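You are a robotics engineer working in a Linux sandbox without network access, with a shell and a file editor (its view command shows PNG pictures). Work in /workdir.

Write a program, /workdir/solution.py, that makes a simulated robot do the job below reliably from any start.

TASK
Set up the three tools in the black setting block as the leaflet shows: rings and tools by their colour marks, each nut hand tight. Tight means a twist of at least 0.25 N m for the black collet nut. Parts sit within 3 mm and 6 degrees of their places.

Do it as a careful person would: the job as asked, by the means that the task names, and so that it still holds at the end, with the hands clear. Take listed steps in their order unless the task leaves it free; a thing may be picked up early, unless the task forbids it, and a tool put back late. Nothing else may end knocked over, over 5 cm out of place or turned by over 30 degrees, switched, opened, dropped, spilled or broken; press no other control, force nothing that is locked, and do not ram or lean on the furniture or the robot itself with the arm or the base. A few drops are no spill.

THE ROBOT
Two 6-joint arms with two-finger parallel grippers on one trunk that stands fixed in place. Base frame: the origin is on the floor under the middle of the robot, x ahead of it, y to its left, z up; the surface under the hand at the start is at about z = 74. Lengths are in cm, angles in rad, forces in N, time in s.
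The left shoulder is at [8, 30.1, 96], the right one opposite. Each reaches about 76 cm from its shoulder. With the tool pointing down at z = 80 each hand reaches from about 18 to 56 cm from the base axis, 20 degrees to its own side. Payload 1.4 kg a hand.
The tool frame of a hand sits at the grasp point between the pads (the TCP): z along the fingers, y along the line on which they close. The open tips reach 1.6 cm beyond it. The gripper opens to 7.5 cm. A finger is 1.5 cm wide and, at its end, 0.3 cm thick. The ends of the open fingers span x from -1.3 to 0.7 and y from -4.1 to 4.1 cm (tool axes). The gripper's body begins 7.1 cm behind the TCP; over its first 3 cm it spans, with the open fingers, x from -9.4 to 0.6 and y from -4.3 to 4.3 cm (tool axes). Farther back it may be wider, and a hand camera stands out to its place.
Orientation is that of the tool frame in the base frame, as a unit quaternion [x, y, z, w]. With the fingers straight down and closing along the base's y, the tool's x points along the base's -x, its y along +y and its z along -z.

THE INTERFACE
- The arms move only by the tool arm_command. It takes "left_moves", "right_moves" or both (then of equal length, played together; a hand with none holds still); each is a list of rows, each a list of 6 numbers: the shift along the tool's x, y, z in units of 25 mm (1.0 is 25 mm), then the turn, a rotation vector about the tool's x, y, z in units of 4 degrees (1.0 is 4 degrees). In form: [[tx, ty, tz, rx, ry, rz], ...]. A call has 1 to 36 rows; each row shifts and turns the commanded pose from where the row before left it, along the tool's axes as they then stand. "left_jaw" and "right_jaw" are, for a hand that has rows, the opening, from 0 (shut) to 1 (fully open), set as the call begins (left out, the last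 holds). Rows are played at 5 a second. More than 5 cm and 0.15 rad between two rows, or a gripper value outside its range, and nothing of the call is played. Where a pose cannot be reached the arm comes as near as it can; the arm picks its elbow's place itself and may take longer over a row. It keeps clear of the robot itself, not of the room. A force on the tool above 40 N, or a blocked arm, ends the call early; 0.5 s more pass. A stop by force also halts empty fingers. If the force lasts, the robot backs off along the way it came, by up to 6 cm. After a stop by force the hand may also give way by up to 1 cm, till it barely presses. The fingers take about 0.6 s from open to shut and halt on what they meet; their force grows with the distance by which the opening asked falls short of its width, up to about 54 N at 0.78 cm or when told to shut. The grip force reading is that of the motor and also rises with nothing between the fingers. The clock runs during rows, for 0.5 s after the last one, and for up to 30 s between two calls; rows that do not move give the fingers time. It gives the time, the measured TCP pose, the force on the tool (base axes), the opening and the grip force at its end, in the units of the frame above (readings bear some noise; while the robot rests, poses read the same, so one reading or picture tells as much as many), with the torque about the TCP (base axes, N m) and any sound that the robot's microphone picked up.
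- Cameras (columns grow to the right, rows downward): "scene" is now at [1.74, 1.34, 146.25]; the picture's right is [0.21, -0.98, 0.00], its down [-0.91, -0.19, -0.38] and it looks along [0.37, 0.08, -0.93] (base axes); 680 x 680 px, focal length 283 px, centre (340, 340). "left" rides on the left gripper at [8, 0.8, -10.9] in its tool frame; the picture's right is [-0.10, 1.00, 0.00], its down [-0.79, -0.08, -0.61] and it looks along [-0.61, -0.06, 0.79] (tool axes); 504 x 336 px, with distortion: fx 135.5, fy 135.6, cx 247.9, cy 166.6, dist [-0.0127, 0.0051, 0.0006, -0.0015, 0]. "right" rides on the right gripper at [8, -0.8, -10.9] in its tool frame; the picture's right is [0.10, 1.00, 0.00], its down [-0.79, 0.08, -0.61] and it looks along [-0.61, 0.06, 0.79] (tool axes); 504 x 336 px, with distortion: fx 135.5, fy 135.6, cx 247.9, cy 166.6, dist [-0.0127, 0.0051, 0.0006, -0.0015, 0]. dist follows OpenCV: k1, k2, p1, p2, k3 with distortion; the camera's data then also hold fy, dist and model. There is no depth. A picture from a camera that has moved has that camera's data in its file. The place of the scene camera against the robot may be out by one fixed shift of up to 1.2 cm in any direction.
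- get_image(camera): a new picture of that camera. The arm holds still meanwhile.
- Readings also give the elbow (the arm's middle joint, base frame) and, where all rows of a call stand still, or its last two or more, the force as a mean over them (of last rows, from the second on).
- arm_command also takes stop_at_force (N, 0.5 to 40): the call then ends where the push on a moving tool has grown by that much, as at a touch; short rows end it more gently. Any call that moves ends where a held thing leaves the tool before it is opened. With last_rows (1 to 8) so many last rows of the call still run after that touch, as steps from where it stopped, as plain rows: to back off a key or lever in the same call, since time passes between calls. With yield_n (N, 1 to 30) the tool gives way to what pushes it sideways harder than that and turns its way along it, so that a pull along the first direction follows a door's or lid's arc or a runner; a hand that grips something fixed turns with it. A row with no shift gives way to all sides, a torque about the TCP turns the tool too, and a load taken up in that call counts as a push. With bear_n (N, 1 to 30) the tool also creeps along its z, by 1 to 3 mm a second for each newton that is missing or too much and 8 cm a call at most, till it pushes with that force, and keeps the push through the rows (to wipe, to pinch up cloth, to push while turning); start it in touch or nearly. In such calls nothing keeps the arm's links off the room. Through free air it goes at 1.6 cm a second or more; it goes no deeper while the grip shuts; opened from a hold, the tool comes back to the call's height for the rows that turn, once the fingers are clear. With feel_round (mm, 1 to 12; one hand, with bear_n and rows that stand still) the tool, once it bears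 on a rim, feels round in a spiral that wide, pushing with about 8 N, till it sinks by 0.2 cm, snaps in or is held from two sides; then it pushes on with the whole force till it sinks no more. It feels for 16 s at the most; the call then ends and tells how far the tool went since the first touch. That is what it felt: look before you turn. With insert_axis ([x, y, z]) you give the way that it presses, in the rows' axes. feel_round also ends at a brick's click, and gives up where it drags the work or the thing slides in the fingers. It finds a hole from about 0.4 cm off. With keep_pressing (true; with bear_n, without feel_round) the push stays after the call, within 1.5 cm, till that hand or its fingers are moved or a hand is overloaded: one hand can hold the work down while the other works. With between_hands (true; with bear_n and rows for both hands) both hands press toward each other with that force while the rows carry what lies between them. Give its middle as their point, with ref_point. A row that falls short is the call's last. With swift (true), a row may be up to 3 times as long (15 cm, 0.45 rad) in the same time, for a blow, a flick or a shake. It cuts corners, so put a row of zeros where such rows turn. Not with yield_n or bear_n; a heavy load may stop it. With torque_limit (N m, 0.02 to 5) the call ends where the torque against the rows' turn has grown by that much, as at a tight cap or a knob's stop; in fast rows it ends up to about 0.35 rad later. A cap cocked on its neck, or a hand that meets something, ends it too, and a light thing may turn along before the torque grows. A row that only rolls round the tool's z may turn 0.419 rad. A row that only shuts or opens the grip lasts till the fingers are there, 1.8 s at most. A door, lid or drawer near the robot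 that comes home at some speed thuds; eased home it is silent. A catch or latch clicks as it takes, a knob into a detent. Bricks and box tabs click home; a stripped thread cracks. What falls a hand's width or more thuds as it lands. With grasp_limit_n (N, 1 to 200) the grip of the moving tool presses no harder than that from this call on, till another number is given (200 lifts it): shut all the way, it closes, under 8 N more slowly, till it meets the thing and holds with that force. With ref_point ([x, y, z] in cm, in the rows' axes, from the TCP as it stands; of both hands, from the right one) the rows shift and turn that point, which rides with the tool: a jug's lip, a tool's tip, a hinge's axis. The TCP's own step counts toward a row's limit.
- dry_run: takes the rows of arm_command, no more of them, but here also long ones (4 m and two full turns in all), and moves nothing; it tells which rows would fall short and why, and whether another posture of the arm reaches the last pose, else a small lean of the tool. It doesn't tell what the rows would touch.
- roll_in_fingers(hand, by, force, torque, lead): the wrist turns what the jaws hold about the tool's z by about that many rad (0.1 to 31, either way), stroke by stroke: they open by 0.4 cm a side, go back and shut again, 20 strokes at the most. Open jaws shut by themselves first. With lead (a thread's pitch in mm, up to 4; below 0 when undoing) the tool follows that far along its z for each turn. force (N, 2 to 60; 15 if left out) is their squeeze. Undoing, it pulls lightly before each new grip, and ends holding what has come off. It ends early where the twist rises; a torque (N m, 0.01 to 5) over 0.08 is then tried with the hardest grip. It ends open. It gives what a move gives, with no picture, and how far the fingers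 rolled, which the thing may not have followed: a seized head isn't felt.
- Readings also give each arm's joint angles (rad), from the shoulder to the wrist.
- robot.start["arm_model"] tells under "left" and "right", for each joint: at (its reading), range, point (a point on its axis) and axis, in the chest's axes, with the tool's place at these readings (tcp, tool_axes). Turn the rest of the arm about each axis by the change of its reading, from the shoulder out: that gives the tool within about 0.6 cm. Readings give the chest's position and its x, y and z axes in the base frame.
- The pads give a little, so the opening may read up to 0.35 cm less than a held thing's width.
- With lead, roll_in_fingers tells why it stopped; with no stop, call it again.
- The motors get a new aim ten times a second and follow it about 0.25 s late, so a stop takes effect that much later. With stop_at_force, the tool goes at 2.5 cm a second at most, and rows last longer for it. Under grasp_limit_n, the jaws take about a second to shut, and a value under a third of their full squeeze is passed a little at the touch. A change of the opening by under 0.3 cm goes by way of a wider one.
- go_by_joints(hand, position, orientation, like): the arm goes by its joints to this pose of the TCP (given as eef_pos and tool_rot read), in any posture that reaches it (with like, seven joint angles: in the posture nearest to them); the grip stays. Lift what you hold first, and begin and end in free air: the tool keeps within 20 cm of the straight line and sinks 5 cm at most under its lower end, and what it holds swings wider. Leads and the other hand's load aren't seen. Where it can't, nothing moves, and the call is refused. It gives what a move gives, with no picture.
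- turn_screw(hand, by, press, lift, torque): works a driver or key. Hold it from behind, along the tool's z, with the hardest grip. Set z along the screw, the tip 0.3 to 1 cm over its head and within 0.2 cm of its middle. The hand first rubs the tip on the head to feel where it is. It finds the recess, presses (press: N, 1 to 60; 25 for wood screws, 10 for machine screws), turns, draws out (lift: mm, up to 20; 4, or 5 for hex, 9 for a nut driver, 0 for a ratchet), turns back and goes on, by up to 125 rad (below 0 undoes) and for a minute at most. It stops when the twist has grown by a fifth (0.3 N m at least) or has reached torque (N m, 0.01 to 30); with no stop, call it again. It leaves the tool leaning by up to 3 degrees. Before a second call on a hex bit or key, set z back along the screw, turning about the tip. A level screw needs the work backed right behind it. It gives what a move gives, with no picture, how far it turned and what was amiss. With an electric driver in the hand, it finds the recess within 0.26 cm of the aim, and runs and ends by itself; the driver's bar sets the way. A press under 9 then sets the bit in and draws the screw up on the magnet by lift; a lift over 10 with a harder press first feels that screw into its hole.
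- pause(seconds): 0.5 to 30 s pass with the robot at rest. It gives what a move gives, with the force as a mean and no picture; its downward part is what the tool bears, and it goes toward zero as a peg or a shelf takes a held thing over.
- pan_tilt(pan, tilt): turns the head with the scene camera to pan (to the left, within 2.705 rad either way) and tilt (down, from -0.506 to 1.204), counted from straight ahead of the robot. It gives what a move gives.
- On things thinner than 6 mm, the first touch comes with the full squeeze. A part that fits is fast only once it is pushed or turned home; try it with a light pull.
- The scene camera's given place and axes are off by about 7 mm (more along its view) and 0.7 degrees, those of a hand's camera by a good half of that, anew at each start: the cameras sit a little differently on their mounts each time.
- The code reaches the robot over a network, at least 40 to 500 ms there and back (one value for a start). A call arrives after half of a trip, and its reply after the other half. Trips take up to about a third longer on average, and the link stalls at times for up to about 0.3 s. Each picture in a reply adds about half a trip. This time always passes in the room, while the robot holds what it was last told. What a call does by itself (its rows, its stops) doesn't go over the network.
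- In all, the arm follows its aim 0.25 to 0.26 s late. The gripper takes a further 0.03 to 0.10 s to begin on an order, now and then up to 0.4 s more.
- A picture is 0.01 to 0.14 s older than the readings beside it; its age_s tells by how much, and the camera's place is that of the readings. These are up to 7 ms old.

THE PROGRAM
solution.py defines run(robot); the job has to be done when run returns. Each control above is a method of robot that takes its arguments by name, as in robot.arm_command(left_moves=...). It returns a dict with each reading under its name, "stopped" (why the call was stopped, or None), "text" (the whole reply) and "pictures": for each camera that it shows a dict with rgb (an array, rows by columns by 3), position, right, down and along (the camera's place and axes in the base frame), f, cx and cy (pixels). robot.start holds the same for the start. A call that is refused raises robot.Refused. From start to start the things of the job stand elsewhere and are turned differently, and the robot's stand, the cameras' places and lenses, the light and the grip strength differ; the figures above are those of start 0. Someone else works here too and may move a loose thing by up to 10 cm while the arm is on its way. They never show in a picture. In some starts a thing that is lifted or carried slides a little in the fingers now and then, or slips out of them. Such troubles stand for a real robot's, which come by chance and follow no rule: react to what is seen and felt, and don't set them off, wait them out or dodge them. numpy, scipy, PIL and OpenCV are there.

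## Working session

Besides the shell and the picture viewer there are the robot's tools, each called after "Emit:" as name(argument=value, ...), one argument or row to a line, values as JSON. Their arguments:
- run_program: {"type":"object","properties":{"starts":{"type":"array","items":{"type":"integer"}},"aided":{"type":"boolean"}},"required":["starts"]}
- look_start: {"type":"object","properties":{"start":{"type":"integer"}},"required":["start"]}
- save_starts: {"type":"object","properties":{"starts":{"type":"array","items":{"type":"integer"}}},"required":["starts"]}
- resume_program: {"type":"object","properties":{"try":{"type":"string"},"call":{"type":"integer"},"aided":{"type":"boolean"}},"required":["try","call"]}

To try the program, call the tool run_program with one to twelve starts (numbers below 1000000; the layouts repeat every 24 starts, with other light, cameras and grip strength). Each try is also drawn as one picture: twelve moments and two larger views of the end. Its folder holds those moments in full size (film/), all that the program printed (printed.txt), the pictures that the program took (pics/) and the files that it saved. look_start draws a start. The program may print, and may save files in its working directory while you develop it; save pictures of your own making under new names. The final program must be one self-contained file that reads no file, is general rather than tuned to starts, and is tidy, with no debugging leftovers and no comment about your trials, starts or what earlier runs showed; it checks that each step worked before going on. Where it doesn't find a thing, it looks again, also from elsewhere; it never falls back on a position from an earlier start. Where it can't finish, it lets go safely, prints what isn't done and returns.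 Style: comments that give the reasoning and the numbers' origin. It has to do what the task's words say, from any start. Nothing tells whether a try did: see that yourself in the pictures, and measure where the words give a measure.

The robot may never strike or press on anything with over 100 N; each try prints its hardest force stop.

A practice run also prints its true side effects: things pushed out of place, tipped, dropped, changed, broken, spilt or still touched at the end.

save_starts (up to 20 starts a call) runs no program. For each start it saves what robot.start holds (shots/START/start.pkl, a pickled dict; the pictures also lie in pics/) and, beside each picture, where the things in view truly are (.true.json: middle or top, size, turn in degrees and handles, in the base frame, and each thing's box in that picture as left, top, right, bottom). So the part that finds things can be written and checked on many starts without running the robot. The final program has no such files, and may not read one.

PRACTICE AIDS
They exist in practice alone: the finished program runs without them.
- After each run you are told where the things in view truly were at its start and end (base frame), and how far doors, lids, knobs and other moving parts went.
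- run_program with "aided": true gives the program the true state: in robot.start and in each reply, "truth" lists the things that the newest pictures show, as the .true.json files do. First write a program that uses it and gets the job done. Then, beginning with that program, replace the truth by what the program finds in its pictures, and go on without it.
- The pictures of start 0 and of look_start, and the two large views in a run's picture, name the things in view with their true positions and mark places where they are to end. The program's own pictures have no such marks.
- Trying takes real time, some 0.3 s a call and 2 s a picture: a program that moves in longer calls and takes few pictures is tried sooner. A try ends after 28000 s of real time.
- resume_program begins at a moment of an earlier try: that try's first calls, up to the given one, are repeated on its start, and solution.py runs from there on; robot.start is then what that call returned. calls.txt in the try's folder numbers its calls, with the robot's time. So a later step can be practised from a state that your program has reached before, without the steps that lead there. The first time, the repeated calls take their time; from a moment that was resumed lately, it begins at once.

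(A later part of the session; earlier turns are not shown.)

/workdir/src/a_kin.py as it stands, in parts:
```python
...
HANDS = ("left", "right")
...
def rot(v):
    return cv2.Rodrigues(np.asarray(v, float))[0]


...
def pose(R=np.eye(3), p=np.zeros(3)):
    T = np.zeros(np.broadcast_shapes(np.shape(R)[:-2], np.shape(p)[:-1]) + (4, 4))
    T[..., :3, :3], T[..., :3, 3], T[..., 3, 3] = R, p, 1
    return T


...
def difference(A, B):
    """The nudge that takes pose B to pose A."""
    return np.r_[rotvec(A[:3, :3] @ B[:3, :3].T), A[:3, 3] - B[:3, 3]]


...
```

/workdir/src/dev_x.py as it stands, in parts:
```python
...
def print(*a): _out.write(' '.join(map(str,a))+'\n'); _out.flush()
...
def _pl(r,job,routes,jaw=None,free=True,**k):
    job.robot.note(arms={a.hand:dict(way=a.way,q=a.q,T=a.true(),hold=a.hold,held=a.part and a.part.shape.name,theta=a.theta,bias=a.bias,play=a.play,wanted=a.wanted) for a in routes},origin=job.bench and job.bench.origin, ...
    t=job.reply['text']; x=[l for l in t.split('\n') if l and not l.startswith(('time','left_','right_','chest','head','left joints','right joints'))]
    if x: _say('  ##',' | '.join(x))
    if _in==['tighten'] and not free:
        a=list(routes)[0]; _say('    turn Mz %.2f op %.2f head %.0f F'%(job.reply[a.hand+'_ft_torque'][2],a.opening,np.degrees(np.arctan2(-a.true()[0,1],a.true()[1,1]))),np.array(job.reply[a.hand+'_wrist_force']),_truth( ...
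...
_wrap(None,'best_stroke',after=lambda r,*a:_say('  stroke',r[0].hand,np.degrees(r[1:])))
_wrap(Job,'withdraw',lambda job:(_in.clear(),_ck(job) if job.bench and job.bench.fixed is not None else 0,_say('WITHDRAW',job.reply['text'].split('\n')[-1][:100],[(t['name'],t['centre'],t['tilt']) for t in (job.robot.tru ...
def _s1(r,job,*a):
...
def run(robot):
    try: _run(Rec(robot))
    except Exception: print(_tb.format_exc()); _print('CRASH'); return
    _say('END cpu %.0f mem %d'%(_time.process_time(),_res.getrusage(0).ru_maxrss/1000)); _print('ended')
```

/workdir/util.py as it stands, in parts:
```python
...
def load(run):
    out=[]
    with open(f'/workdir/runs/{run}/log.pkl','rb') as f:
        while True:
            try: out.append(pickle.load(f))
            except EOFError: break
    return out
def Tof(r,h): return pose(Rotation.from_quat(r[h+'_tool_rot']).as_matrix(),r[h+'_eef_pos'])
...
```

```bash
cd /workdir; cat > brief.sh <<'EOF'
#!/bin/bash
# brief.sh run... : the notable lines of a run's log
for r in "$@"; do echo "== $r"; grep -a "Looking\|Not fin\|WITHDRAW\|SURVEY\|##\|Error\|Trouble\|END\|replan\|All three\|NOTE" /workdir/runs/$r/out.txt | cut -c1-${W:-230}; done
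EOF
chmod +x brief.sh; ./brief.sh $(cd runs; ls -d 020_*)
```

```text
== 020_start48
  23   34.5 SURVEY origin [48.2 20.  74. ] lacking [] lying [] cpu 11 mem 365
Looking again: stopped in row 20 (left hand): the held thing left the tool; the commanded pose is now the measured one
 246  610.1 WITHDRAW stopped in row 20 (left hand): the held thing left the tool; the commanded pose is now the measured  []
 268  645.1 SURVEY origin [48.2 20.  74. ] lacking [] lying [] cpu 23 mem 365
Looking again: stopped in row 16 (left hand): the held thing left the tool; the commanded pose is now the measured one
 273  663.8 WITHDRAW stopped in row 16 (left hand): the held thing left the tool; the commanded pose is now the measured  []
 294  698.5 SURVEY origin [48.2 20.  74. ] lacking [] lying [] cpu 26 mem 365
Looking again: stopped in row 16 (left hand): the held thing left the tool; the commanded pose is now the measured one
 299  717.0 WITHDRAW stopped in row 16 (left hand): the held thing left the tool; the commanded pose is now the measured  []
 320  751.9 SURVEY origin [48.2 20.  74. ] lacking [] lying [] cpu 29 mem 365
Looking again: stopped in row 15 (left hand): the held thing left the tool; the commanded pose is now the measured one
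 325  770.4 WITHDRAW stopped in row 15 (left hand): the held thing left the tool; the commanded pose is now the measured  []
 346  804.9 SURVEY origin [48.2 20.  74. ] lacking [] lying [] cpu 32 mem 365
Looking again: stopped in row 16 (left hand): the held thing left the tool; the commanded pose is now the measured one
 351  824.1 WITHDRAW stopped in row 16 (left hand): the held thing left the tool; the commanded pose is now the measured  []
 372  858.4 SURVEY origin [48.2 20.  74. ] lacking [] lying [] cpu 35 mem 365
Looking again: stopped in row 16 (left hand): the held thing left the tool; the commanded pose is now the measured one
 377  876.7 WITHDRAW stopped in row 16 (left hand): the held thing left the tool; the commanded pose is now the measured  []
 398  912.0 SURVEY origin [48.2 20.  74. ] lacking [] lying [] cpu 37 mem 365
Looking again: stopped in row 16 (left hand): the held thing left the tool; the commanded pose is now the measured one
 403  930.3 WITHDRAW stopped in row 16 (left hand): the held thing left the tool; the commanded pose is now the measured  []
 425  967.6 SURVEY origin [48.2 20.  74. ] lacking [] lying [] cpu 41 mem 365
Looking again: stopped in row 21 (left hand): the held thing left the tool; the commanded pose is now the measured one
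 430  988.2 WITHDRAW stopped in row 21 (left hand): the held thing left the tool; the commanded pose is now the measured  []
 452 1026.8 SURVEY origin [48.2 20.  74. ] lacking [] lying [] cpu 44 mem 365
Looking again: stopped in row 20 (left hand): the held thing left the tool; the commanded pose is now the measured one
 457 1046.6 WITHDRAW stopped in row 20 (left hand): the held thing left the tool; the commanded pose is now the measured  []
Not finished: right hand out of reach, approached as far as the arm can
    _wrap(Job,'withdraw',lambda job:(_in.clear(),_ck(job) if job.bench and job.bench.fixed is not None else 0,_say('WITHDRAW',job.reply['text'].split('\n')[-1][:100],[(t['name'],t['centre'],t['tilt']) for t in (job.robot.truth or 
KeyError: 'tilt'
== 020_start49
  23   36.4 SURVEY origin [48.8 19.4 74. ] lacking [] lying [] cpu 10 mem 365
Looking again: the collet chuck isn't where it was seen
  63  131.8 WITHDRAW head pan, tilt: [0.002, 1.002] []
  84  167.4 SURVEY origin [48.8 19.4 74. ] lacking [] lying [] cpu 18 mem 365
Looking again: stopped in row 9 (left hand): the arm was blocked; the commanded pose is now the measured one
  91  193.7 WITHDRAW stopped in row 9 (left hand): the arm was blocked; the commanded pose is now the measured one []
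Not finished: stopped in row 36 (left hand): the arm was blocked; the commanded pose is now the measured one
  92  202.7 WITHDRAW stopped in row 36 (left hand): the arm was blocked; the commanded pose is now the measured one [('bare collet chuck', [30.3, -10.8, 93.1], 13)]
    raise Trouble(stopped)
<run_path>.Trouble: stopped in row 12 (left hand): the arm was blocked; the commanded pose is now the measured one
== 020_start50
  23   39.4 SURVEY origin [ 49.4 -11.8  74. ] lacking [] lying [] cpu 10 mem 361
Looking again: stopped in row 28 (right hand): the held thing left the tool; the commanded pose is now the measured one
 309  885.4 WITHDRAW stopped in row 28 (right hand): the held thing left the tool; the commanded pose is now the measured []
 331  924.9 SURVEY origin [ 49.4 -11.8  74. ] lacking [] lying [] cpu 23 mem 361
All three tools are set up.
 487 1357.7 WITHDRAW head pan, tilt: [-0.002, 0.998] []
 490 1368.0 END cpu 27 mem 361
== 020_start51
  23   29.2 SURVEY origin [54.2 -4.6 74. ] lacking [] lying [] cpu 11 mem 367
All three tools are set up.
 459 1133.7 WITHDRAW head pan, tilt: [0.0, 1.0] []
 462 1141.4 END cpu 24 mem 367
== 020_start52
  23   35.4 SURVEY origin [50.  10.4 74. ] lacking [] lying [] cpu 10 mem 361
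 247  522.0   ## stopped in row 3 (left hand): the torque grew by the amount asked; the commanded pose is now the measured one
Looking again: stopped in row 18 (left hand): the held thing left the tool; the commanded pose is now the measured one
 383 1057.1 WITHDRAW stopped in row 18 (left hand): the held thing left the tool; the commanded pose is now the measured  []
 405 1093.6 SURVEY origin [50.  10.4 74. ] lacking [] lying [] cpu 23 mem 361
Looking again: stopped in row 18 (right hand): the held thing left the tool; the commanded pose is now the measured one
 410 1111.1 WITHDRAW stopped in row 18 (right hand): the held thing left the tool; the commanded pose is now the measured []
 431 1147.1 SURVEY origin [50.  10.4 74. ] lacking [] lying [] cpu 26 mem 361
Looking again: stopped in row 26 (left hand): the held thing left the tool; the commanded pose is now the measured one
 438 1181.9 WITHDRAW stopped in row 26 (left hand): the held thing left the tool; the commanded pose is now the measured  []
 460 1219.1 SURVEY origin [50.  10.4 74. ] lacking [] lying [] cpu 29 mem 361
Looking again: stopped in row 15 (left hand): the held thing left the tool; the commanded pose is now the measured one
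 465 1238.9 WITHDRAW stopped in row 15 (left hand): the held thing left the tool; the commanded pose is now the measured  []
 486 1274.1 SURVEY origin [50.  10.4 74. ] lacking [] lying [] cpu 31 mem 361
Looking again: stopped in row 13 (left hand): the held thing left the tool; the commanded pose is now the measured one
 491 1294.3 WITHDRAW stopped in row 13 (left hand): the held thing left the tool; the commanded pose is now the measured  []
 512 1328.9 SURVEY origin [50.  10.4 74. ] lacking [] lying [] cpu 34 mem 361
All three tools are set up.
 632 1603.9 WITHDRAW head pan, tilt: [0.0, 1.0] []
 635 1613.2 END cpu 37 mem 361
== 020_start53
  23   33.0 SURVEY origin [55.4  5.  74. ] lacking [] lying [] cpu 10 mem 362
Looking again: the green ring doesn't go home
 182  363.0 WITHDRAW head pan, tilt: [0.002, 1.0] [('green marker ring', [54.8, -6.3, 87.4], 20)]
Not finished: the green ring can't be put down as it is held
 185  369.4 WITHDRAW head pan, tilt: [0.002, 1.0] [('green marker ring', [34.8, -6.2, 78.2], 21)]
    raise Trouble("the %s can't be put down as it is held" % shape.name)
<run_path>.Trouble: the green ring can't be put down as it is held
== 020_start55
  23   30.1 SURVEY origin [58.4  3.2 74. ] lacking [] lying [] cpu 10 mem 370
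Looking again: stopped in row 8 (left hand): the arm was blocked; the commanded pose is now the measured one
  71  135.5 WITHDRAW stopped in row 8 (left hand): the arm was blocked; the commanded pose is now the measured one [('bare collet chuck', [71.5, 41.7, 79.3], 9)]
  72  142.3   ## stops so far: 1
  73  144.4   ## stops so far: 1
  75  146.4   ## stops so far: 1
  76  148.5   ## stops so far: 1
  77  150.5   ## stops so far: 1
  78  152.5   ## stops so far: 1
  79  154.5   ## stops so far: 1
  80  155.9   ## stops so far: 1
  81  157.1   ## stops so far: 1
  82  158.4   ## stops so far: 1
  83  160.2   ## stops so far: 1
  85  162.1   ## stops so far: 1
  86  168.9   ## stops so far: 1
  88  175.0   ## stops so far: 1
  91  178.3   ## stops so far: 1
  94  181.7   ## stops so far: 1
  97  184.8   ## stops so far: 1
 100  188.3   ## stops so far: 1
 103  191.9   ## stops so far: 1
 105  191.9 SURVEY origin [58.4  3.2 74. ] lacking [] lying [] cpu 19 mem 370
 106  199.9   ## stops so far: 1
 107  203.1   ## stops so far: 1
 108  205.1   ## stops so far: 1
 110  207.7   ## stops so far: 1
 111  209.9   ## stops so far: 1
 112  212.1   ## stops so far: 1
 113  215.7   ## stops so far: 1
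 114  217.7   ## stops so far: 1
 116  219.6   ## stops so far: 1
 117  221.6   ## stops so far: 1
 118  223.3   ## stops so far: 1
 119  225.3   ## stops so far: 1
 120  226.5   ## stops so far: 1
 121  227.7   ## stops so far: 1
 122  229.5   ## stops so far: 1
 124  236.7   ## stops so far: 1
 125  242.1   ## stops so far: 1
 126  244.4   ## stops so far: 1
 128  246.4   ## stops so far: 1
 129  248.4   ## stops so far: 1
 130  250.4   ## stops so far: 1
 131  253.9   ## stops so far: 1
 132  255.7   ## stops so far: 1
 133  260.1   ## stops so far: 1
 134  262.1   ## stops so far: 1
 136  263.7   ## stops so far: 1
 137  265.8   ## stops so far: 1
 138  267.8   ## stops so far: 1
 139  269.8   ## stops so far: 1
 140  271.8   ## stops so far: 1
 141  273.2   ## stops so far: 1
 142  274.8   ## stops so far: 1
 143  276.0   ## stops so far: 1
 144  278.0   ## stops so far: 1
 145  279.6   ## stops so far: 1
 146  281.1   ## stops so far: 1
 147  283.3   ## stops so far: 1
 148  284.9   ## stops so far: 1
 149  286.3   ## stops so far: 1
 150  288.4   ## stops so far: 1
 151  290.0   ## stops so far: 1
 152  291.4   ## stops so far: 1
 153  293.6   ## stops so far: 1
 154  295.2   ## stops so far: 1
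 155  296.4   ## stops so far: 1
 156  298.5   ## stops so far: 1
 157  300.1   ## stops so far: 1
 158  301.5   ## stops so far: 1
 159  303.7   ## stops so far: 1
 160  305.1   ## stops so far: 1
 161  306.5   ## stops so far: 1
 162  308.0   ## stops so far: 1
 163  309.4   ## stops so far: 1
 164  310.6   ## stops so far: 1
 165  312.0   ## stops so far: 1
 166  313.9   ## stops so far: 1
 168  318.4   ## stops so far: 1
 169  320.4   ## stops so far: 1
 171  322.3   ## stops so far: 1
 172  324.3   ## stops so far: 1
 173  326.3   ## stops so far: 1
 174  329.3   ## stops so far: 1
 175  331.1   ## stops so far: 1
 176  335.4   ## stops so far: 1
 177  337.4   ## stops so far: 1
 179  338.8   ## stops so far: 1
 180  340.8   ## stops so far: 1
 181  342.9   ## stops so far: 1
 182  344.9   ## stops so far: 1
 183  346.9   ## stops so far: 1
 184  348.3   ## stops so far: 1
 185  349.9   ## stops so far: 1
 186  351.1   ## stops so far: 1
 187  353.4   ## stops so far: 1
 188  355.0   ## stops so far: 1
 189  356.2   ## stops so far: 1
 190  358.6   ## stops so far: 1
 191  360.2   ## stops so far: 1
 192  361.5   ## stops so far: 1
 193  363.7   ## stops so far: 1
 194  365.3   ## stops so far: 1
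 195  366.5   ## stops so far: 1
 196  368.9   ## stops so far: 1
 197  370.5   ## stops so far: 1
 198  371.7   ## stops so far: 1
 199  373.8   ## stops so far: 1
 200  375.4   ## stops so far: 1
 201  376.7   ## stops so far: 1
 202  378.9   ## stops so far: 1
 203  380.6   ## stops so far: 1
 204  381.9   ## stops so far: 1
 205  383.7   ## stops so far: 1
Looking again: the yellow ring doesn't go home
 205  383.7 WITHDRAW stops so far: 1 []
 206  388.2   ## stops so far: 1
 207  390.2   ## stops so far: 1
 209  391.8   ## stops so far: 1
 210  393.8   ## stops so far: 1
 211  395.8   ## stops so far: 1
 212  397.8   ## stops so far: 1
 213  399.3   ## stops so far: 1
 214  400.5   ## stops so far: 1
 215  401.9   ## stops so far: 1
 216  403.5   ## stops so far: 1
 218  409.1   ## stops so far: 1
 219  410.4   ## stops so far: 1
 221  416.1   ## stops so far: 1
 224  419.5   ## stops so far: 1
 227  422.8   ## stops so far: 1
 230  425.8   ## stops so far: 1
 233  429.1   ## stops so far: 1
 236  432.4   ## stops so far: 1
 238  432.4 SURVEY origin [58.4  3.2 74. ] lacking [] lying [] cpu 25 mem 370
 239  440.8   ## stops so far: 1
 240  445.0   ## stops so far: 1
 241  447.0   ## stops so far: 1
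 243  448.8   ## stops so far: 1
 244  450.8   ## stops so far: 1
 245  452.9   ## stops so far: 1
 246  455.1   ## stops so far: 1
 247  456.9   ## stops so far: 1
 248  461.4   ## stops so far: 1
 249  463.6   ## stops so far: 1
 251  465.6   ## stops so far: 1
 252  467.8   ## stops so far: 1
 253  469.9   ## stops so far: 1
 254  471.9   ## stops so far: 1
 255  473.9   ## stops so far: 1
 256  475.4   ## stops so far: 1
 257  476.6   ## stops so far: 1
 258  478.0   ## stops so far: 1
 259  479.4   ## stops so far: 1
 260  481.6   ## stops so far: 1
 261  483.2   ## stops so far: 1
 262  484.7   ## stops so far: 1
 263  487.1   ## stops so far: 1
 264  488.7   ## stops so far: 1
 265  490.1   ## stops so far: 1
 266  492.3   ## stops so far: 1
 267  493.9   ## stops so far: 1
 268  495.4   ## stops so far: 1
 269  497.8   ## stops so far: 1
 270  499.4   ## stops so far: 1
 271  500.8   ## stops so far: 1
 272  503.0   ## stops so far: 1
 273  504.6   ## stops so far: 1
 274  506.1   ## stops so far: 1
 275  508.5   ## stops so far: 1
 276  510.1   ## stops so far: 1
 277  511.7   ## stops so far: 1
 278  512.9   ## stops so far: 1
 279  514.3   ## stops so far: 1
 280  515.9   ## stops so far: 1
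 282  521.9   ## stops so far: 1
 283  523.9   ## stops so far: 1
 285  525.9   ## stops so far: 1
 286  527.9   ## stops so far: 1
 287  529.9   ## stops so far: 1
 288  531.9   ## stops so far: 1
 289  535.1   ## stops so far: 1
 290  537.0   ## stops so far: 1
 291  543.2   ## stops so far: 1
 292  545.4   ## stops so far: 1
 294  547.0   ## stops so far: 1
 295  549.2   ## stops so far: 1
 296  551.4   ## stops so far: 1
 297  553.6   ## stops so far: 1
 298  555.7   ## stops so far: 1
 299  557.1   ## stops so far: 1
 300  558.5   ## stops so far: 1
 301  559.9   ## stops so far: 1
 302  561.3   ## stops so far: 1
 303  563.5   ## stops so far: 1
 304  565.1   ## stops so far: 1
 305  566.6   ## stops so far: 1
 306  569.0   ## stops so far: 1
 307  570.6   ## stops so far: 1
 308  572.0   ## stops so far: 1
 309  574.2   ## stops so far: 1
 310  575.9   ## stops so far: 1
 311  577.2   ## stops so far: 1
 312  579.7   ## stops so far: 1
 313  581.3   ## stops so far: 1
 314  582.7   ## stops so far: 1
 315  584.9   ## stops so far: 1
 316  586.5   ## stops so far: 1
 317  587.9   ## stops so far: 1
 318  590.3   ## stops so far: 1
 319  591.9   ## stops so far: 1
 320  593.4   ## stops so far: 1
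 321  595.2   ## stops so far: 1
Looking again: the green ring doesn't go home
 321  595.2 WITHDRAW stops so far: 1 []
 322  600.3   ## stops so far: 1
 323  602.3   ## stops so far: 1
 325  604.1   ## stops so far: 1
< truncated lines 306-460 >
...so far: 2, the hardest at 40 N
 531  976.7   ## stops so far: 2, the hardest at 40 N
 532  978.1   ## stops so far: 2, the hardest at 40 N
 533  979.5   ## stops so far: 2, the hardest at 40 N
 534  980.7   ## stops so far: 2, the hardest at 40 N
 535  982.1   ## stops so far: 2, the hardest at 40 N
 536  983.8   ## stops so far: 2, the hardest at 40 N
 538  991.2   ## stops so far: 2, the hardest at 40 N
 539  998.7   ## stops so far: 2, the hardest at 40 N
 540 1000.7   ## stops so far: 2, the hardest at 40 N
 542 1002.6   ## stops so far: 2, the hardest at 40 N
 543 1004.8   ## stops so far: 2, the hardest at 40 N
 544 1006.6   ## stops so far: 2, the hardest at 40 N
 545 1011.0   ## stops so far: 2, the hardest at 40 N
 546 1013.0   ## stops so far: 2, the hardest at 40 N
 548 1014.7   ## stops so far: 2, the hardest at 40 N
 549 1016.7   ## stops so far: 2, the hardest at 40 N
 550 1018.1   ## stops so far: 2, the hardest at 40 N
 551 1019.3   ## stops so far: 2, the hardest at 40 N
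 552 1020.5   ## stops so far: 2, the hardest at 40 N
 553 1021.9   ## stops so far: 2, the hardest at 40 N
 554 1023.5   ## stops so far: 2, the hardest at 40 N
 556 1027.2   ## stops so far: 2, the hardest at 40 N
 558 1029.4   ## stops so far: 2, the hardest at 40 N
 559 1033.5   ## stops so far: 2, the hardest at 40 N
 560 1038.9   ## stops so far: 2, the hardest at 40 N
 561 1044.9   ## stops so far: 2, the hardest at 40 N
 562 1050.3   ## stops so far: 2, the hardest at 40 N
 563 1057.2   ## stops so far: 2, the hardest at 40 N
 564 1062.6   ## stops so far: 2, the hardest at 40 N
 565 1069.1   ## stops so far: 2, the hardest at 40 N
 566 1074.5   ## stops so far: 2, the hardest at 40 N
 567 1080.6   ## stops so far: 2, the hardest at 40 N
 568 1086.0   ## stops so far: 2, the hardest at 40 N
 569 1092.8   ## stops so far: 2, the hardest at 40 N
 570 1098.2   ## stops so far: 2, the hardest at 40 N
 571 1104.6   ## stops so far: 2, the hardest at 40 N
 572 1110.0   ## stops so far: 2, the hardest at 40 N
 573 1118.1   ## stops so far: 2, the hardest at 40 N
 574 1123.5   ## stops so far: 2, the hardest at 40 N
 575 1130.7   ## stops so far: 2, the hardest at 40 N
 576 1136.1   ## stops so far: 2, the hardest at 40 N
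 577 1142.1   ## stops so far: 2, the hardest at 40 N
 578 1147.5   ## stops so far: 2, the hardest at 40 N
 579 1155.6   ## stops so far: 2, the hardest at 40 N
 580 1161.2   ## stops so far: 2, the hardest at 40 N
 581 1168.8   ## stops so far: 2, the hardest at 40 N
 582 1174.4   ## stops so far: 2, the hardest at 40 N
 583 1181.6   ## stops so far: 2, the hardest at 40 N
 584 1182.8   ## stops so far: 2, the hardest at 40 N
 585 1186.9   ## stops so far: 2, the hardest at 40 N
 586 1188.7   ## stops so far: 2, the hardest at 40 N
 587 1189.7   ## stops so far: 2, the hardest at 40 N
 588 1190.7   ## stops so far: 2, the hardest at 40 N
 589 1191.7   ## stops so far: 2, the hardest at 40 N
 590 1192.7   ## stops so far: 2, the hardest at 40 N
 591 1194.1   ## stops so far: 2, the hardest at 40 N
 592 1195.9   ## stops so far: 2, the hardest at 40 N
 593 1197.8   ## stops so far: 2, the hardest at 40 N
 594 1203.6   ## stops so far: 2, the hardest at 40 N
 595 1211.0   ## stops so far: 2, the hardest at 40 N
 596 1213.1   ## stops so far: 2, the hardest at 40 N
 598 1214.9   ## stops so far: 2, the hardest at 40 N
 599 1216.9   ## stops so far: 2, the hardest at 40 N
 600 1219.7   ## stops so far: 2, the hardest at 40 N
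 601 1221.5   ## stops so far: 2, the hardest at 40 N
 602 1225.8   ## stops so far: 2, the hardest at 40 N
 603 1227.8   ## stops so far: 2, the hardest at 40 N
 605 1229.2   ## stops so far: 2, the hardest at 40 N
 606 1231.3   ## stops so far: 2, the hardest at 40 N
 607 1233.3   ## stops so far: 2, the hardest at 40 N
 608 1235.3   ## stops so far: 2, the hardest at 40 N
 609 1237.3   ## stops so far: 2, the hardest at 40 N
 610 1238.9   ## stops so far: 2, the hardest at 40 N
 611 1240.1   ## stops so far: 2, the hardest at 40 N
 612 1241.3   ## stops so far: 2, the hardest at 40 N
 613 1242.7   ## stops so far: 2, the hardest at 40 N
 614 1244.5   ## stops so far: 2, the hardest at 40 N
 616 1248.4   ## stops so far: 2, the hardest at 40 N
 618 1250.6   ## stops so far: 2, the hardest at 40 N
 619 1255.8   ## stops so far: 2, the hardest at 40 N
 620 1261.0   ## stops so far: 2, the hardest at 40 N
 621 1268.4   ## stops so far: 2, the hardest at 40 N
 622 1273.6   ## stops so far: 2, the hardest at 40 N
 623 1282.0   ## stops so far: 2, the hardest at 40 N
 624 1287.2   ## stops so far: 2, the hardest at 40 N
 625 1295.0   ## stops so far: 2, the hardest at 40 N
 626 1300.2   ## stops so far: 2, the hardest at 40 N
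 627 1308.1   ## stops so far: 2, the hardest at 40 N
 628 1313.3   ## stops so far: 2, the hardest at 40 N
 629 1320.7   ## stops so far: 2, the hardest at 40 N
 630 1326.0   ## stops so far: 2, the hardest at 40 N
 631 1332.6   ## stops so far: 2, the hardest at 40 N
 632 1337.8   ## stops so far: 2, the hardest at 40 N
 633 1346.0   ## stops so far: 2, the hardest at 40 N
 634 1351.5   ## stops so far: 2, the hardest at 40 N
 635 1358.9   ## stops so far: 2, the hardest at 40 N
 636 1364.1   ## stops so far: 2, the hardest at 40 N
 637 1370.8   ## stops so far: 2, the hardest at 40 N
 638 1376.0   ## stops so far: 2, the hardest at 40 N
 639 1383.0   ## stops so far: 2, the hardest at 40 N
 640 1388.2   ## stops so far: 2, the hardest at 40 N
 641 1395.3   ## stops so far: 2, the hardest at 40 N
 642 1400.5   ## stops so far: 2, the hardest at 40 N
 643 1408.7   ## stops so far: 2, the hardest at 40 N
 644 1410.1   ## stops so far: 2, the hardest at 40 N
 645 1413.9   ## stops so far: 2, the hardest at 40 N
 646 1415.5   ## stops so far: 2, the hardest at 40 N
 647 1416.6   ## stops so far: 2, the hardest at 40 N
 648 1417.6   ## stops so far: 2, the hardest at 40 N
 649 1418.6   ## stops so far: 2, the hardest at 40 N
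 650 1420.0   ## stops so far: 2, the hardest at 40 N
 651 1421.8   ## stops so far: 2, the hardest at 40 N
 652 1423.6   ## stops so far: 2, the hardest at 40 N
 653 1429.7   ## stops so far: 2, the hardest at 40 N
 655 1439.8   ## stops so far: 2, the hardest at 40 N
 656 1441.8   ## stops so far: 2, the hardest at 40 N
 658 1443.6   ## stops so far: 2, the hardest at 40 N
 659 1445.8   ## stops so far: 2, the hardest at 40 N
 660 1447.7   ## stops so far: 2, the hardest at 40 N
 661 1452.1   ## stops so far: 2, the hardest at 40 N
 662 1454.1   ## stops so far: 2, the hardest at 40 N
 664 1456.0   ## stops so far: 2, the hardest at 40 N
 665 1458.0   ## stops so far: 2, the hardest at 40 N
 666 1459.5   ## stops so far: 2, the hardest at 40 N
 667 1460.8   ## stops so far: 2, the hardest at 40 N
 668 1462.0   ## stops so far: 2, the hardest at 40 N
 669 1463.8   ## stops so far: 2, the hardest at 40 N
 670 1465.4   ## stops so far: 2, the hardest at 40 N
 672 1468.7   ## stops so far: 2, the hardest at 40 N
 674 1470.9   ## stops so far: 2, the hardest at 40 N
 675 1475.5   ## stops so far: 2, the hardest at 40 N
 676 1480.3   ## stops so far: 2, the hardest at 40 N
 677 1486.5   ## stops so far: 2, the hardest at 40 N
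 678 1491.3   ## stops so far: 2, the hardest at 40 N
 679 1497.6   ## stops so far: 2, the hardest at 40 N
 680 1502.4   ## stops so far: 2, the hardest at 40 N
 681 1508.2   ## stops so far: 2, the hardest at 40 N
 682 1513.0   ## stops so far: 2, the hardest at 40 N
 683 1518.8   ## stops so far: 2, the hardest at 40 N
 684 1523.7   ## stops so far: 2, the hardest at 40 N
 685 1530.3   ## stops so far: 2, the hardest at 40 N
 686 1535.3   ## stops so far: 2, the hardest at 40 N
 687 1540.3   ## stops so far: 2, the hardest at 40 N
 688 1545.1   ## stops so far: 2, the hardest at 40 N
 689 1551.3   ## stops so far: 2, the hardest at 40 N
 690 1556.1   ## stops so far: 2, the hardest at 40 N
 691 1562.8   ## stops so far: 2, the hardest at 40 N
 692 1567.6   ## stops so far: 2, the hardest at 40 N
 693 1573.8   ## stops so far: 2, the hardest at 40 N
 694 1578.6   ## stops so far: 2, the hardest at 40 N
 695 1585.0   ## stops so far: 2, the hardest at 40 N
 696 1589.9   ## stops so far: 2, the hardest at 40 N
 697 1596.1   ## stops so far: 2, the hardest at 40 N
 698 1600.9   ## stops so far: 2, the hardest at 40 N
 699 1607.1   ## stops so far: 2, the hardest at 40 N
 700 1608.5   ## stops so far: 2, the hardest at 40 N
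 701 1612.2   ## stops so far: 2, the hardest at 40 N
 702 1614.0   ## stops so far: 2, the hardest at 40 N
 703 1615.0   ## stops so far: 2, the hardest at 40 N
 704 1616.0   ## stops so far: 2, the hardest at 40 N
 705 1617.0   ## stops so far: 2, the hardest at 40 N
 706 1618.0   ## stops so far: 2, the hardest at 40 N
 707 1619.0   ## stops so far: 2, the hardest at 40 N
 708 1620.0   ## stops so far: 2, the hardest at 40 N
 709 1621.5   ## stops so far: 2, the hardest at 40 N
 710 1623.7   ## stops so far: 2, the hardest at 40 N
 711 1625.5   ## stops so far: 2, the hardest at 40 N
 712 1632.1   ## stops so far: 2, the hardest at 40 N
 713 1637.0   ## stops so far: 2, the hardest at 40 N
 714 1639.0   ## stops so far: 2, the hardest at 40 N
 716 1641.0   ## stops so far: 2, the hardest at 40 N
 717 1643.0   ## stops so far: 2, the hardest at 40 N
 718 1645.0   ## stops so far: 2, the hardest at 40 N
 719 1647.0   ## stops so far: 2, the hardest at 40 N
 720 1649.8   ## stops so far: 2, the hardest at 40 N
 721 1651.8   ## stops so far: 2, the hardest at 40 N
 722 1656.8   ## stops so far: 2, the hardest at 40 N
 723 1658.8   ## stops so far: 2, the hardest at 40 N
 725 1660.2   ## stops so far: 2, the hardest at 40 N
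 726 1662.2   ## stops so far: 2, the hardest at 40 N
 727 1664.2   ## stops so far: 2, the hardest at 40 N
 728 1666.3   ## stops so far: 2, the hardest at 40 N
 729 1668.3   ## stops so far: 2, the hardest at 40 N
 730 1669.7   ## stops so far: 2, the hardest at 40 N
 731 1670.9   ## stops so far: 2, the hardest at 40 N
 732 1672.1   ## stops so far: 2, the hardest at 40 N
 733 1673.5   ## stops so far: 2, the hardest at 40 N
 734 1675.3   ## stops so far: 2, the hardest at 40 N
 735 1676.6   ## stops so far: 2, the hardest at 40 N
 736 1678.0   ## stops so far: 2, the hardest at 40 N
 737 1679.9   ## stops so far: 2, the hardest at 40 N
 739 1684.4   ## stops so far: 2, the hardest at 40 N
 740 1686.6   ## stops so far: 2, the hardest at 40 N
 742 1689.0   ## stops so far: 2, the hardest at 40 N
 743 1691.2   ## stops so far: 2, the hardest at 40 N
 744 1693.2   ## stops so far: 2, the hardest at 40 N
 745 1695.3   ## stops so far: 2, the hardest at 40 N
 746 1698.1   ## stops so far: 2, the hardest at 40 N
 747 1700.7   ## stops so far: 2, the hardest at 40 N
 748 1704.3   ## stops so far: 2, the hardest at 40 N
 749 1706.3   ## stops so far: 2, the hardest at 40 N
 751 1708.2   ## stops so far: 2, the hardest at 40 N
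 752 1710.2   ## stops so far: 2, the hardest at 40 N
 753 1712.2   ## stops so far: 2, the hardest at 40 N
 754 1714.2   ## stops so far: 2, the hardest at 40 N
 755 1716.2   ## stops so far: 2, the hardest at 40 N
 756 1717.7   ## stops so far: 2, the hardest at 40 N
 757 1718.9   ## stops so far: 2, the hardest at 40 N
 758 1720.9   ## stops so far: 2, the hardest at 40 N
 759 1722.1   ## stops so far: 2, the hardest at 40 N
 760 1723.5   ## stops so far: 2, the hardest at 40 N
 761 1725.5   ## stops so far: 2, the hardest at 40 N
 763 1730.0   ## stops so far: 2, the hardest at 40 N
 764 1732.0   ## stops so far: 2, the hardest at 40 N
 766 1734.5   ## stops so far: 2, the hardest at 40 N
 767 1736.7   ## stops so far: 2, the hardest at 40 N
 768 1739.3   ## stops so far: 2, the hardest at 40 N
 769 1744.3   ## stops so far: 2, the hardest at 40 N
 770 1746.4   ## stops so far: 2, the hardest at 40 N
 772 1748.2   ## stops so far: 2, the hardest at 40 N
 773 1750.2   ## stops so far: 2, the hardest at 40 N
 774 1752.2   ## stops so far: 2, the hardest at 40 N
 775 1754.2   ## stops so far: 2, the hardest at 40 N
 776 1756.3   ## stops so far: 2, the hardest at 40 N
 777 1757.7   ## stops so far: 2, the hardest at 40 N
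 778 1758.9   ## stops so far: 2, the hardest at 40 N
 779 1760.9   ## stops so far: 2, the hardest at 40 N
 780 1762.3   ## stops so far: 2, the hardest at 40 N
 781 1763.5   ## stops so far: 2, the hardest at 40 N
 782 1764.9   ## stops so far: 2, the hardest at 40 N
 783 1766.9   ## stops so far: 2, the hardest at 40 N
 786 1776.2   ## stops so far: 2, the hardest at 40 N
 787 1783.1   ## stops so far: 2, the hardest at 40 N
 789 1785.3   ## stops so far: 2, the hardest at 40 N
 790 1787.1   ## stops so far: 2, the hardest at 40 N
 791 1788.1   ## stops so far: 2, the hardest at 40 N
 792 1789.2   ## stops so far: 2, the hardest at 40 N
 793 1790.2   ## stops so far: 2, the hardest at 40 N
 794 1791.6   ## stops so far: 2, the hardest at 40 N
 795 1793.4   ## stops so far: 2, the hardest at 40 N
 796 1795.2   ## stops so far: 2, the hardest at 40 N
 797 1798.7   ## stops so far: 2, the hardest at 40 N
 799 1800.9   ## stops so far: 2, the hardest at 40 N
 800 1802.7   ## stops so far: 2, the hardest at 40 N
 801 1803.7   ## stops so far: 2, the hardest at 40 N
 802 1804.7   ## stops so far: 2, the hardest at 40 N
 803 1805.8   ## stops so far: 2, the hardest at 40 N
 804 1807.2   ## stops so far: 2, the hardest at 40 N
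 805 1809.4   ## stops so far: 2, the hardest at 40 N
 806 1811.2   ## stops so far: 2, the hardest at 40 N
 807 1817.3   ## stops so far: 2, the hardest at 40 N
 808 1823.3   ## stops so far: 2, the hardest at 40 N
 810 1825.3   ## stops so far: 2, the hardest at 40 N
 811 1826.9   ## stops so far: 2, the hardest at 40 N
 812 1828.0   ## stops so far: 2, the hardest at 40 N
 813 1829.0   ## stops so far: 2, the hardest at 40 N
 814 1830.0   ## stops so far: 2, the hardest at 40 N
 815 1831.4   ## stops so far: 2, the hardest at 40 N
 816 1833.2   ## stops so far: 2, the hardest at 40 N
 817 1835.0   ## stops so far: 2, the hardest at 40 N
All three tools are set up.
 817 1835.0 WITHDRAW stops so far: 2, the hardest at 40 N []
 818 1836.4   ## stops so far: 2, the hardest at 40 N
 819 1837.6   ## stops so far: 2, the hardest at 40 N
 820 1843.7   ## stops so far: 2, the hardest at 40 N
 820 1843.7 END cpu 47 mem 370
== 020_start56
  23   31.4 SURVEY origin [ 48.2 -10.6  74. ] lacking [] lying [] cpu 10 mem 360
Looking again: the red ring isn't where it was seen
 134  276.9 WITHDRAW head pan, tilt: [0.0, 0.998] []
 154  307.2 SURVEY origin [ 48.2 -10.6  74. ] lacking [] lying [] cpu 21 mem 360
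Looking again: the red ring doesn't go home
 193  386.9 WITHDRAW head pan, tilt: [0.0, 0.998] [('red marker ring', [49.3, -1.1, 86.8], 13)]
Not finished: left hand out of reach, approached as far as the arm can
 197  395.6 WITHDRAW head pan, tilt: [0.0, 0.998] [('red marker ring', [29.6, 10.4, 78.4], 12)]
 210  421.8 END cpu 22 mem 360
```

```bash
cd /workdir && sed -i "s/('time','left_'/('stops so','time','left_'/" src/dev_x.py && sed -i "s/ if t\['tilt'\]>8\]/ if t.get('tilt',0)>8]/" src/dev_x.py && sed -i '/stops so far/{/##/d}' runs/020_start55/out.txt && cat > brief.sh <<'EOF'
#!/bin/bash
# brief.sh run... : the notable lines of a run's log
for r in "$@"; do echo "== $r"; grep -a "Looking\|Not fin\|##\|Error\|END\|replan\|NOTE\|lacking \['\|lying \[(" /workdir/runs/$r/out.txt | sed 's/; the commanded pose.*//' | cut -c1-${W:-170} | head -${H:-14}; done
EOF
cat > seg.sh <<'EOF'
#!/bin/bash
# seg.sh run from to : log lines of these calls
awk -v a=$2 -v b=$3 '($1+0>=a && $1+0<=b)' /workdir/runs/$1/out.txt | sed 's/  */ /g; s/\[ /[/g; s/ \]/]/g' | cut -c1-${W:-170} | head -${H:-60}
EOF
chmod +x seg.sh
H=40 ./seg.sh 020_start48 238 275; H=30 ./seg.sh 020_start52 376 412
```

```text
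 238 554.1 turn Mz 0.11 op 4.07 head -89 F [8. 0.1 -0.3] true-est [-0.04 -0.16 2.2] tilt 0/180
 240 568.9 turn Mz 0.04 op 4.07 head -89 F [4.4 0.4 1.4] true-est [-0.04 -0.24 2.18] tilt 0/180
 242 583.5 turn Mz 0.07 op 4.07 head -89 F [5.5 0.1 0.1] true-est [-0.06 -0.16 2.28] tilt 0/180
 244 598.5 turn Mz 0.08 op 4.07 head -89 F [3.7 -0.4 0.4] true-est [0. -0.21 2.25] tilt 0/180
 246 610.1 WITHDRAW stopped in row 20 (left hand): the held thing left the tool; the commanded pose is now the measured []
 250 618.1 locate share 0.86 [-1.03 0.59 -0.15] [-0.21 -0.51 -0.44]
 268 645.1 SURVEY origin [48.2 20. 74.] lacking [] lying [] cpu 23 mem 365
 268 645.1 TIGHTEN red
 268 645.1 stroke left [0. 90. -90.]
 273 663.8 WITHDRAW stopped in row 16 (left hand): the held thing left the tool; the commanded pose is now the measured []
 377 1022.7 turn Mz 0.02 op 4.09 head -110 F [-6. 2.1 0.1] true-est [0.13 0.16 2.06] tilt 0/138
 379 1034.8 turn Mz 0.04 op 4.09 head -110 F [-2.5 0.5 1.1] true-est [0.07 0.09 2.05] tilt 0/138
 381 1046.5 turn Mz 0.08 op 4.09 head -110 F [-1.9 -0.3 0.3] true-est [0.07 0.17 2.03] tilt 0/138
 383 1057.1 WITHDRAW stopped in row 18 (left hand): the held thing left the tool; the commanded pose is now the measured []
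 387 1067.0 locate share 0.85 [-0.08 1.77 0.14] [-0.69 0.22 -0.65]
 405 1093.6 SURVEY origin [50. 10.4 74.] lacking [] lying [] cpu 23 mem 361
 405 1093.6 TIGHTEN green
 405 1093.6 stroke right [39. 110. -40.]
 410 1111.1 WITHDRAW stopped in row 18 (right hand): the held thing left the tool; the commanded pose is now the measured []
```

```bash
cd /workdir && H=30 ./seg.sh 020_start49 60 95; H=16 ./seg.sh 020_start55 62 86; grep -a -B3 -A3 "Not fin" runs/020_start48/out.txt runs/020_start56/out.txt | cut -c1-200 | grep -v "File\|Trace"
```

```text
 60 123.1 PUT true-est [-0.1 0. 0.01] tilt 0/0 dyaw 0
 60 123.1 FETCH collet chuck [66.29 46.49 74.] left lean 42 head -7 cost 0.3 -> red
 63 131.8 seen score -0.00 moved [0.17 -0.36 0.] true-est [4.64 7.76 0.01] tilt 0/0 dyaw -0
 63 131.8 WITHDRAW head pan, tilt: [0.002, 1.002] []
 66 139.3 locate share 0.88 [-0.37 0.46 0.92] [-0.12 0.08 -0.65]
 84 167.4 SURVEY origin [48.8 19.4 74.] lacking [] lying [] cpu 18 mem 365
 84 167.4 FETCH collet chuck [71.01 53.84 74.] left lean 63 head -6 cost 1.0 -> red
 88 184.9 locate share 0.00 [0. 0. 0.] [0. 0. 0.]
 88 184.9 seen score 0.16 moved [-0.69 0.06 0.] true-est [0.77 0. 0.01] tilt 0/0 dyaw -0
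 89 187.9 at grasp [-0.16 0.19 0.03]
 91 193.7 WITHDRAW stopped in row 9 (left hand): the arm was blocked; the commanded pose is now the measured one []
 92 202.7 WITHDRAW stopped in row 36 (left hand): the arm was blocked; the commanded pose is now the measured one [('bare collet chuck', [30.3, -10.8, 93.1], 13)]
 63 117.3 PUT true-est [-0.1 0. 0.01] tilt 0/0 dyaw -1
 63 117.3 FETCH collet chuck [73.36 41.57 74.] left lean 54 head 17 cost 1.2 -> green
 66 124.2 locate share 0.00 [0. 0. 0.] [0. 0. 0.]
 66 124.2 seen score 0.32 moved [0.01 -0.18 0.] true-est [0.13 0.32 0.01] tilt 0/0 dyaw 7
 67 126.6 at grasp [-0.14 -0.03 -0.31]
 69 130.6 crept 2 [0.14 0.01 0.27]
 71 135.5 WITHDRAW stopped in row 8 (left hand): the arm was blocked; the commanded pose is now the measured one [('bare collet chuck', [71.5, 41.7, 79.3], 9)]
 74 144.4 inhand score 0.49 d [0.1 -0.08 -0.13] swing -0.8 true-est [0.22 -0.33 0.02] tilt 6/6 dyaw 6
 79 154.5 crept 4 [0.07 0.03 0.05]
 80 155.9 down cmd -0.10 foot [0.26 0.1 0.04] F [-2.3 0.8 -4.2] true-est [0.27 -0.28 -0.03] tilt 1/0 dyaw 6
 84 160.2 PUT true-est [0.5 -0.2 0.01] tilt 0/0 dyaw 6
runs/020_start48/out.txt-Looking again: stopped in row 20 (left hand): the held thing left the tool; the commanded pose is now the measured one
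runs/020_start48/out.txt- 457 1046.6 WITHDRAW stopped in row 20 (left hand): the held thing left the tool; the commanded pose is now the measured  []
runs/020_start48/out.txt- 460 1055.5     locate share 0.90 [-1.18  0.61 -0.18] [-0.23 -0.61 -0.45]
runs/020_start48/out.txt:Not finished: right hand out of reach, approached as far as the arm can
runs/020_start48/out.txt-    try: _run(Rec(robot))
--
runs/020_start56/out.txt-Looking again: the red ring doesn't go home
runs/020_start56/out.txt- 193  386.9 WITHDRAW head pan, tilt: [0.0, 0.998] [('red marker ring', [49.3, -1.1, 86.8], 13)]
runs/020_start56/out.txt- 196  393.4   inhand score 1.65 d [-0.19  0.16 -0.01] swing 15.8 true-est [ 0.05 -0.14  0.08] tilt 14/15
runs/020_start56/out.txt:Not finished: left hand out of reach, approached as far as the arm can
runs/020_start56/out.txt- 197  395.6 WITHDRAW head pan, tilt: [0.0, 0.998] [('red marker ring', [29.6, 10.4, 78.4], 12)]
runs/020_start56/out.txt- 200  401.4   inhand score 1.47 d [-0.    0.   -0.02] swing 0.3 true-est [-0.01 -0.06  0.19] tilt 1/0
runs/020_start56/out.txt- 203  407.1     crept 2 [ 0.11  0.03 -0.01]
```

View /workdir/runs/020_start49/film.png

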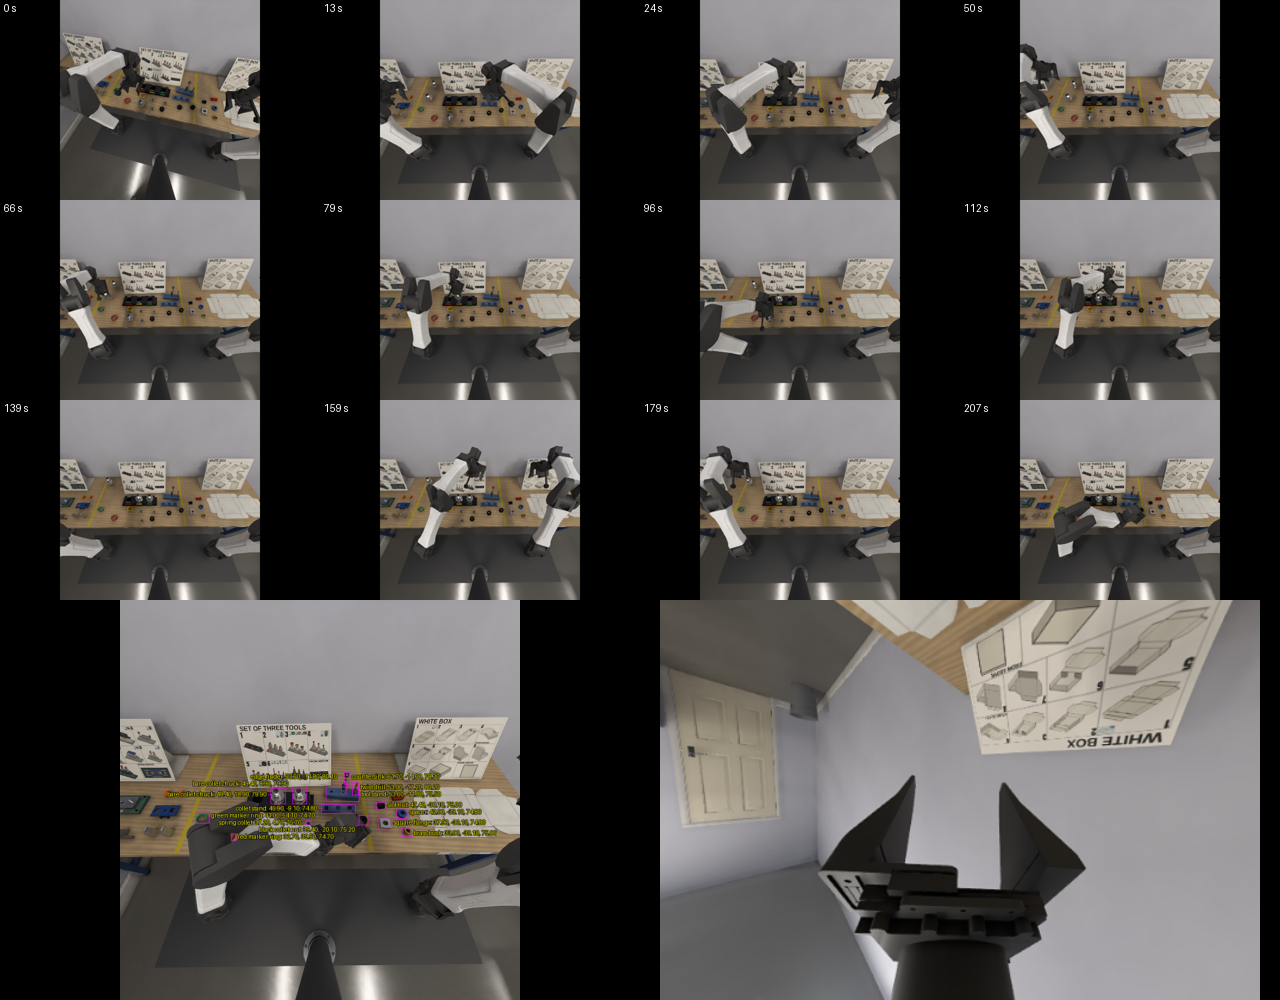

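```bash
cd /workdir && cat > t25.py <<'EOF'
from lib import *
def leads(run):
    L=load(run); aim={h:Tof(L[0][3],h) for h in HANDS}
    for n,name,k,r in L:
        if name!='arm_command': continue
        for h in HANDS:
            if h+'_moves' in k:
                path=[aim[h]]
                for row in np.array(k[h+'_moves']): path.append(path[-1]@pose(rot(np.radians(4*row[3:])),2.5*row[:3]))
                m=r['stopped'] and 'row' in r['stopped'] and int(r['stopped'].split('row ')[1].split()[0])
                T=Tof(r,h); d=difference(path[m or -1],T); aim[h]=T if r['stopped'] else path[-1]
                yield n,h,d,r,path,m
if __name__=='__main__':
  out=[]
  for run in sorted(os.listdir('runs')):
    if run[:3] in('018','020') and os.path.exists(f'runs/{run}/log.pkl'):
        for n,h,d,r,path,m in leads(run):
            out.append((np.linalg.norm(d[3:]),run,n,np.degrees(np.linalg.norm(d[:3])),r['stopped'] and r['stopped'][:60],len(path)-1,r[h+'_wrist_force'],d[3:],np.linalg.norm(path[m][:3,3]-path[m-1][:3,3]) if m else 0))
  for o in sorted(out,key=lambda o:-o[0])[:14]+[o for o in out if o[4] and 'left the' not in o[4]]: print('%.1f %s %d ang %.1f'%o[:4],*o[4:])
EOF
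python3 t25.py
```

```text
30.4 020_start56 210 ang 28.5 None 1 [-0.4, -1.1, -1.7] [-29.281   1.66   -8.156] 0
30.4 020_start56 209 ang 28.5 None 36 [0.0, -0.1, -2.2] [-29.281   1.66   -8.146] 0
17.3 020_start49 92 ang 24.9 stopped in row 36 (left hand): the arm was blocked; the comm 36 [-0.7, 0.4, -6.5] [ 4.711 -3.488 16.236] 2.7558552686091486
14.7 020_start55 71 ang 21.3 stopped in row 8 (left hand): the arm was blocked; the comma 8 [0.6, -0.4, -6.2] [ 4.645  1.174 13.862] 0.0792391398662351
14.6 020_start49 91 ang 21.4 stopped in row 9 (left hand): the arm was blocked; the comma 9 [1.5, -0.1, -3.5] [ 4.269  0.685 13.972] 0.07051286115905468
10.5 020_start56 205 ang 28.0 None 3 [-0.1, -0.7, -0.7] [9.181 1.243 4.885] 0
10.5 020_start56 206 ang 28.1 None 3 [0.3, -1.3, -1.4] [9.161 1.233 4.875] 0
10.4 020_start56 207 ang 28.6 None 5 [0.6, 0.5, -2.0] [8.678 1.559 5.6  ] 0
10.0 020_start56 204 ang 28.5 None 4 [-0.7, 0.0, 2.1] [9.178 1.195 3.844] 0
9.9 020_start56 203 ang 28.2 None 7 [1.2, -1.0, 0.8] [8.991 1.386 3.837] 0
9.9 020_start56 202 ang 28.1 None 7 [-0.8, -0.4, 2.1] [8.985 1.637 3.745] 0
9.8 020_start56 201 ang 27.6 None 4 [0.3, -0.5, 1.1] [8.936 1.232 3.787] 0
9.7 020_start56 198 ang 27.7 None 14 [-1.8, 2.7, 0.0] [8.669 1.262 4.259] 0
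9.4 020_start56 199 ang 28.3 None 7 [0.2, 0.2, 0.9] [8.341 1.793 3.832] 0
14.6 020_start49 91 ang 21.4 stopped in row 9 (left hand): the arm was blocked; the comma 9 [1.5, -0.1, -3.5] [ 4.269  0.685 13.972] 0.07051286115905468
17.3 020_start49 92 ang 24.9 stopped in row 36 (left hand): the arm was blocked; the comm 36 [-0.7, 0.4, -6.5] [ 4.711 -3.488 16.236] 2.7558552686091486
6.5 020_start49 93 ang 14.3 stopped in row 12 (left hand): the arm was blocked; the comm 12 [-0.6, 0.8, -7.5] [ 0.18  -1.923  6.189] 5.0242958677880805e-15
1.6 020_start52 247 ang 2.6 stopped in row 3 (left hand): the torque grew by the amount  20 [-1.7, 0.8, 0.4] [-0.702  0.001 -1.435] 7.105427357601002e-15
14.7 020_start55 71 ang 21.3 stopped in row 8 (left hand): the arm was blocked; the comma 8 [0.6, -0.4, -6.2] [ 4.645  1.174 13.862] 0.0792391398662351
3.8 020_start55 409 ang 7.9 stopped in row 6 (left hand): the force on the tool passed i 6 [-1.2, 1.0, 1.6] [-3.592 -0.883 -0.785] 0.10922723067183557
```

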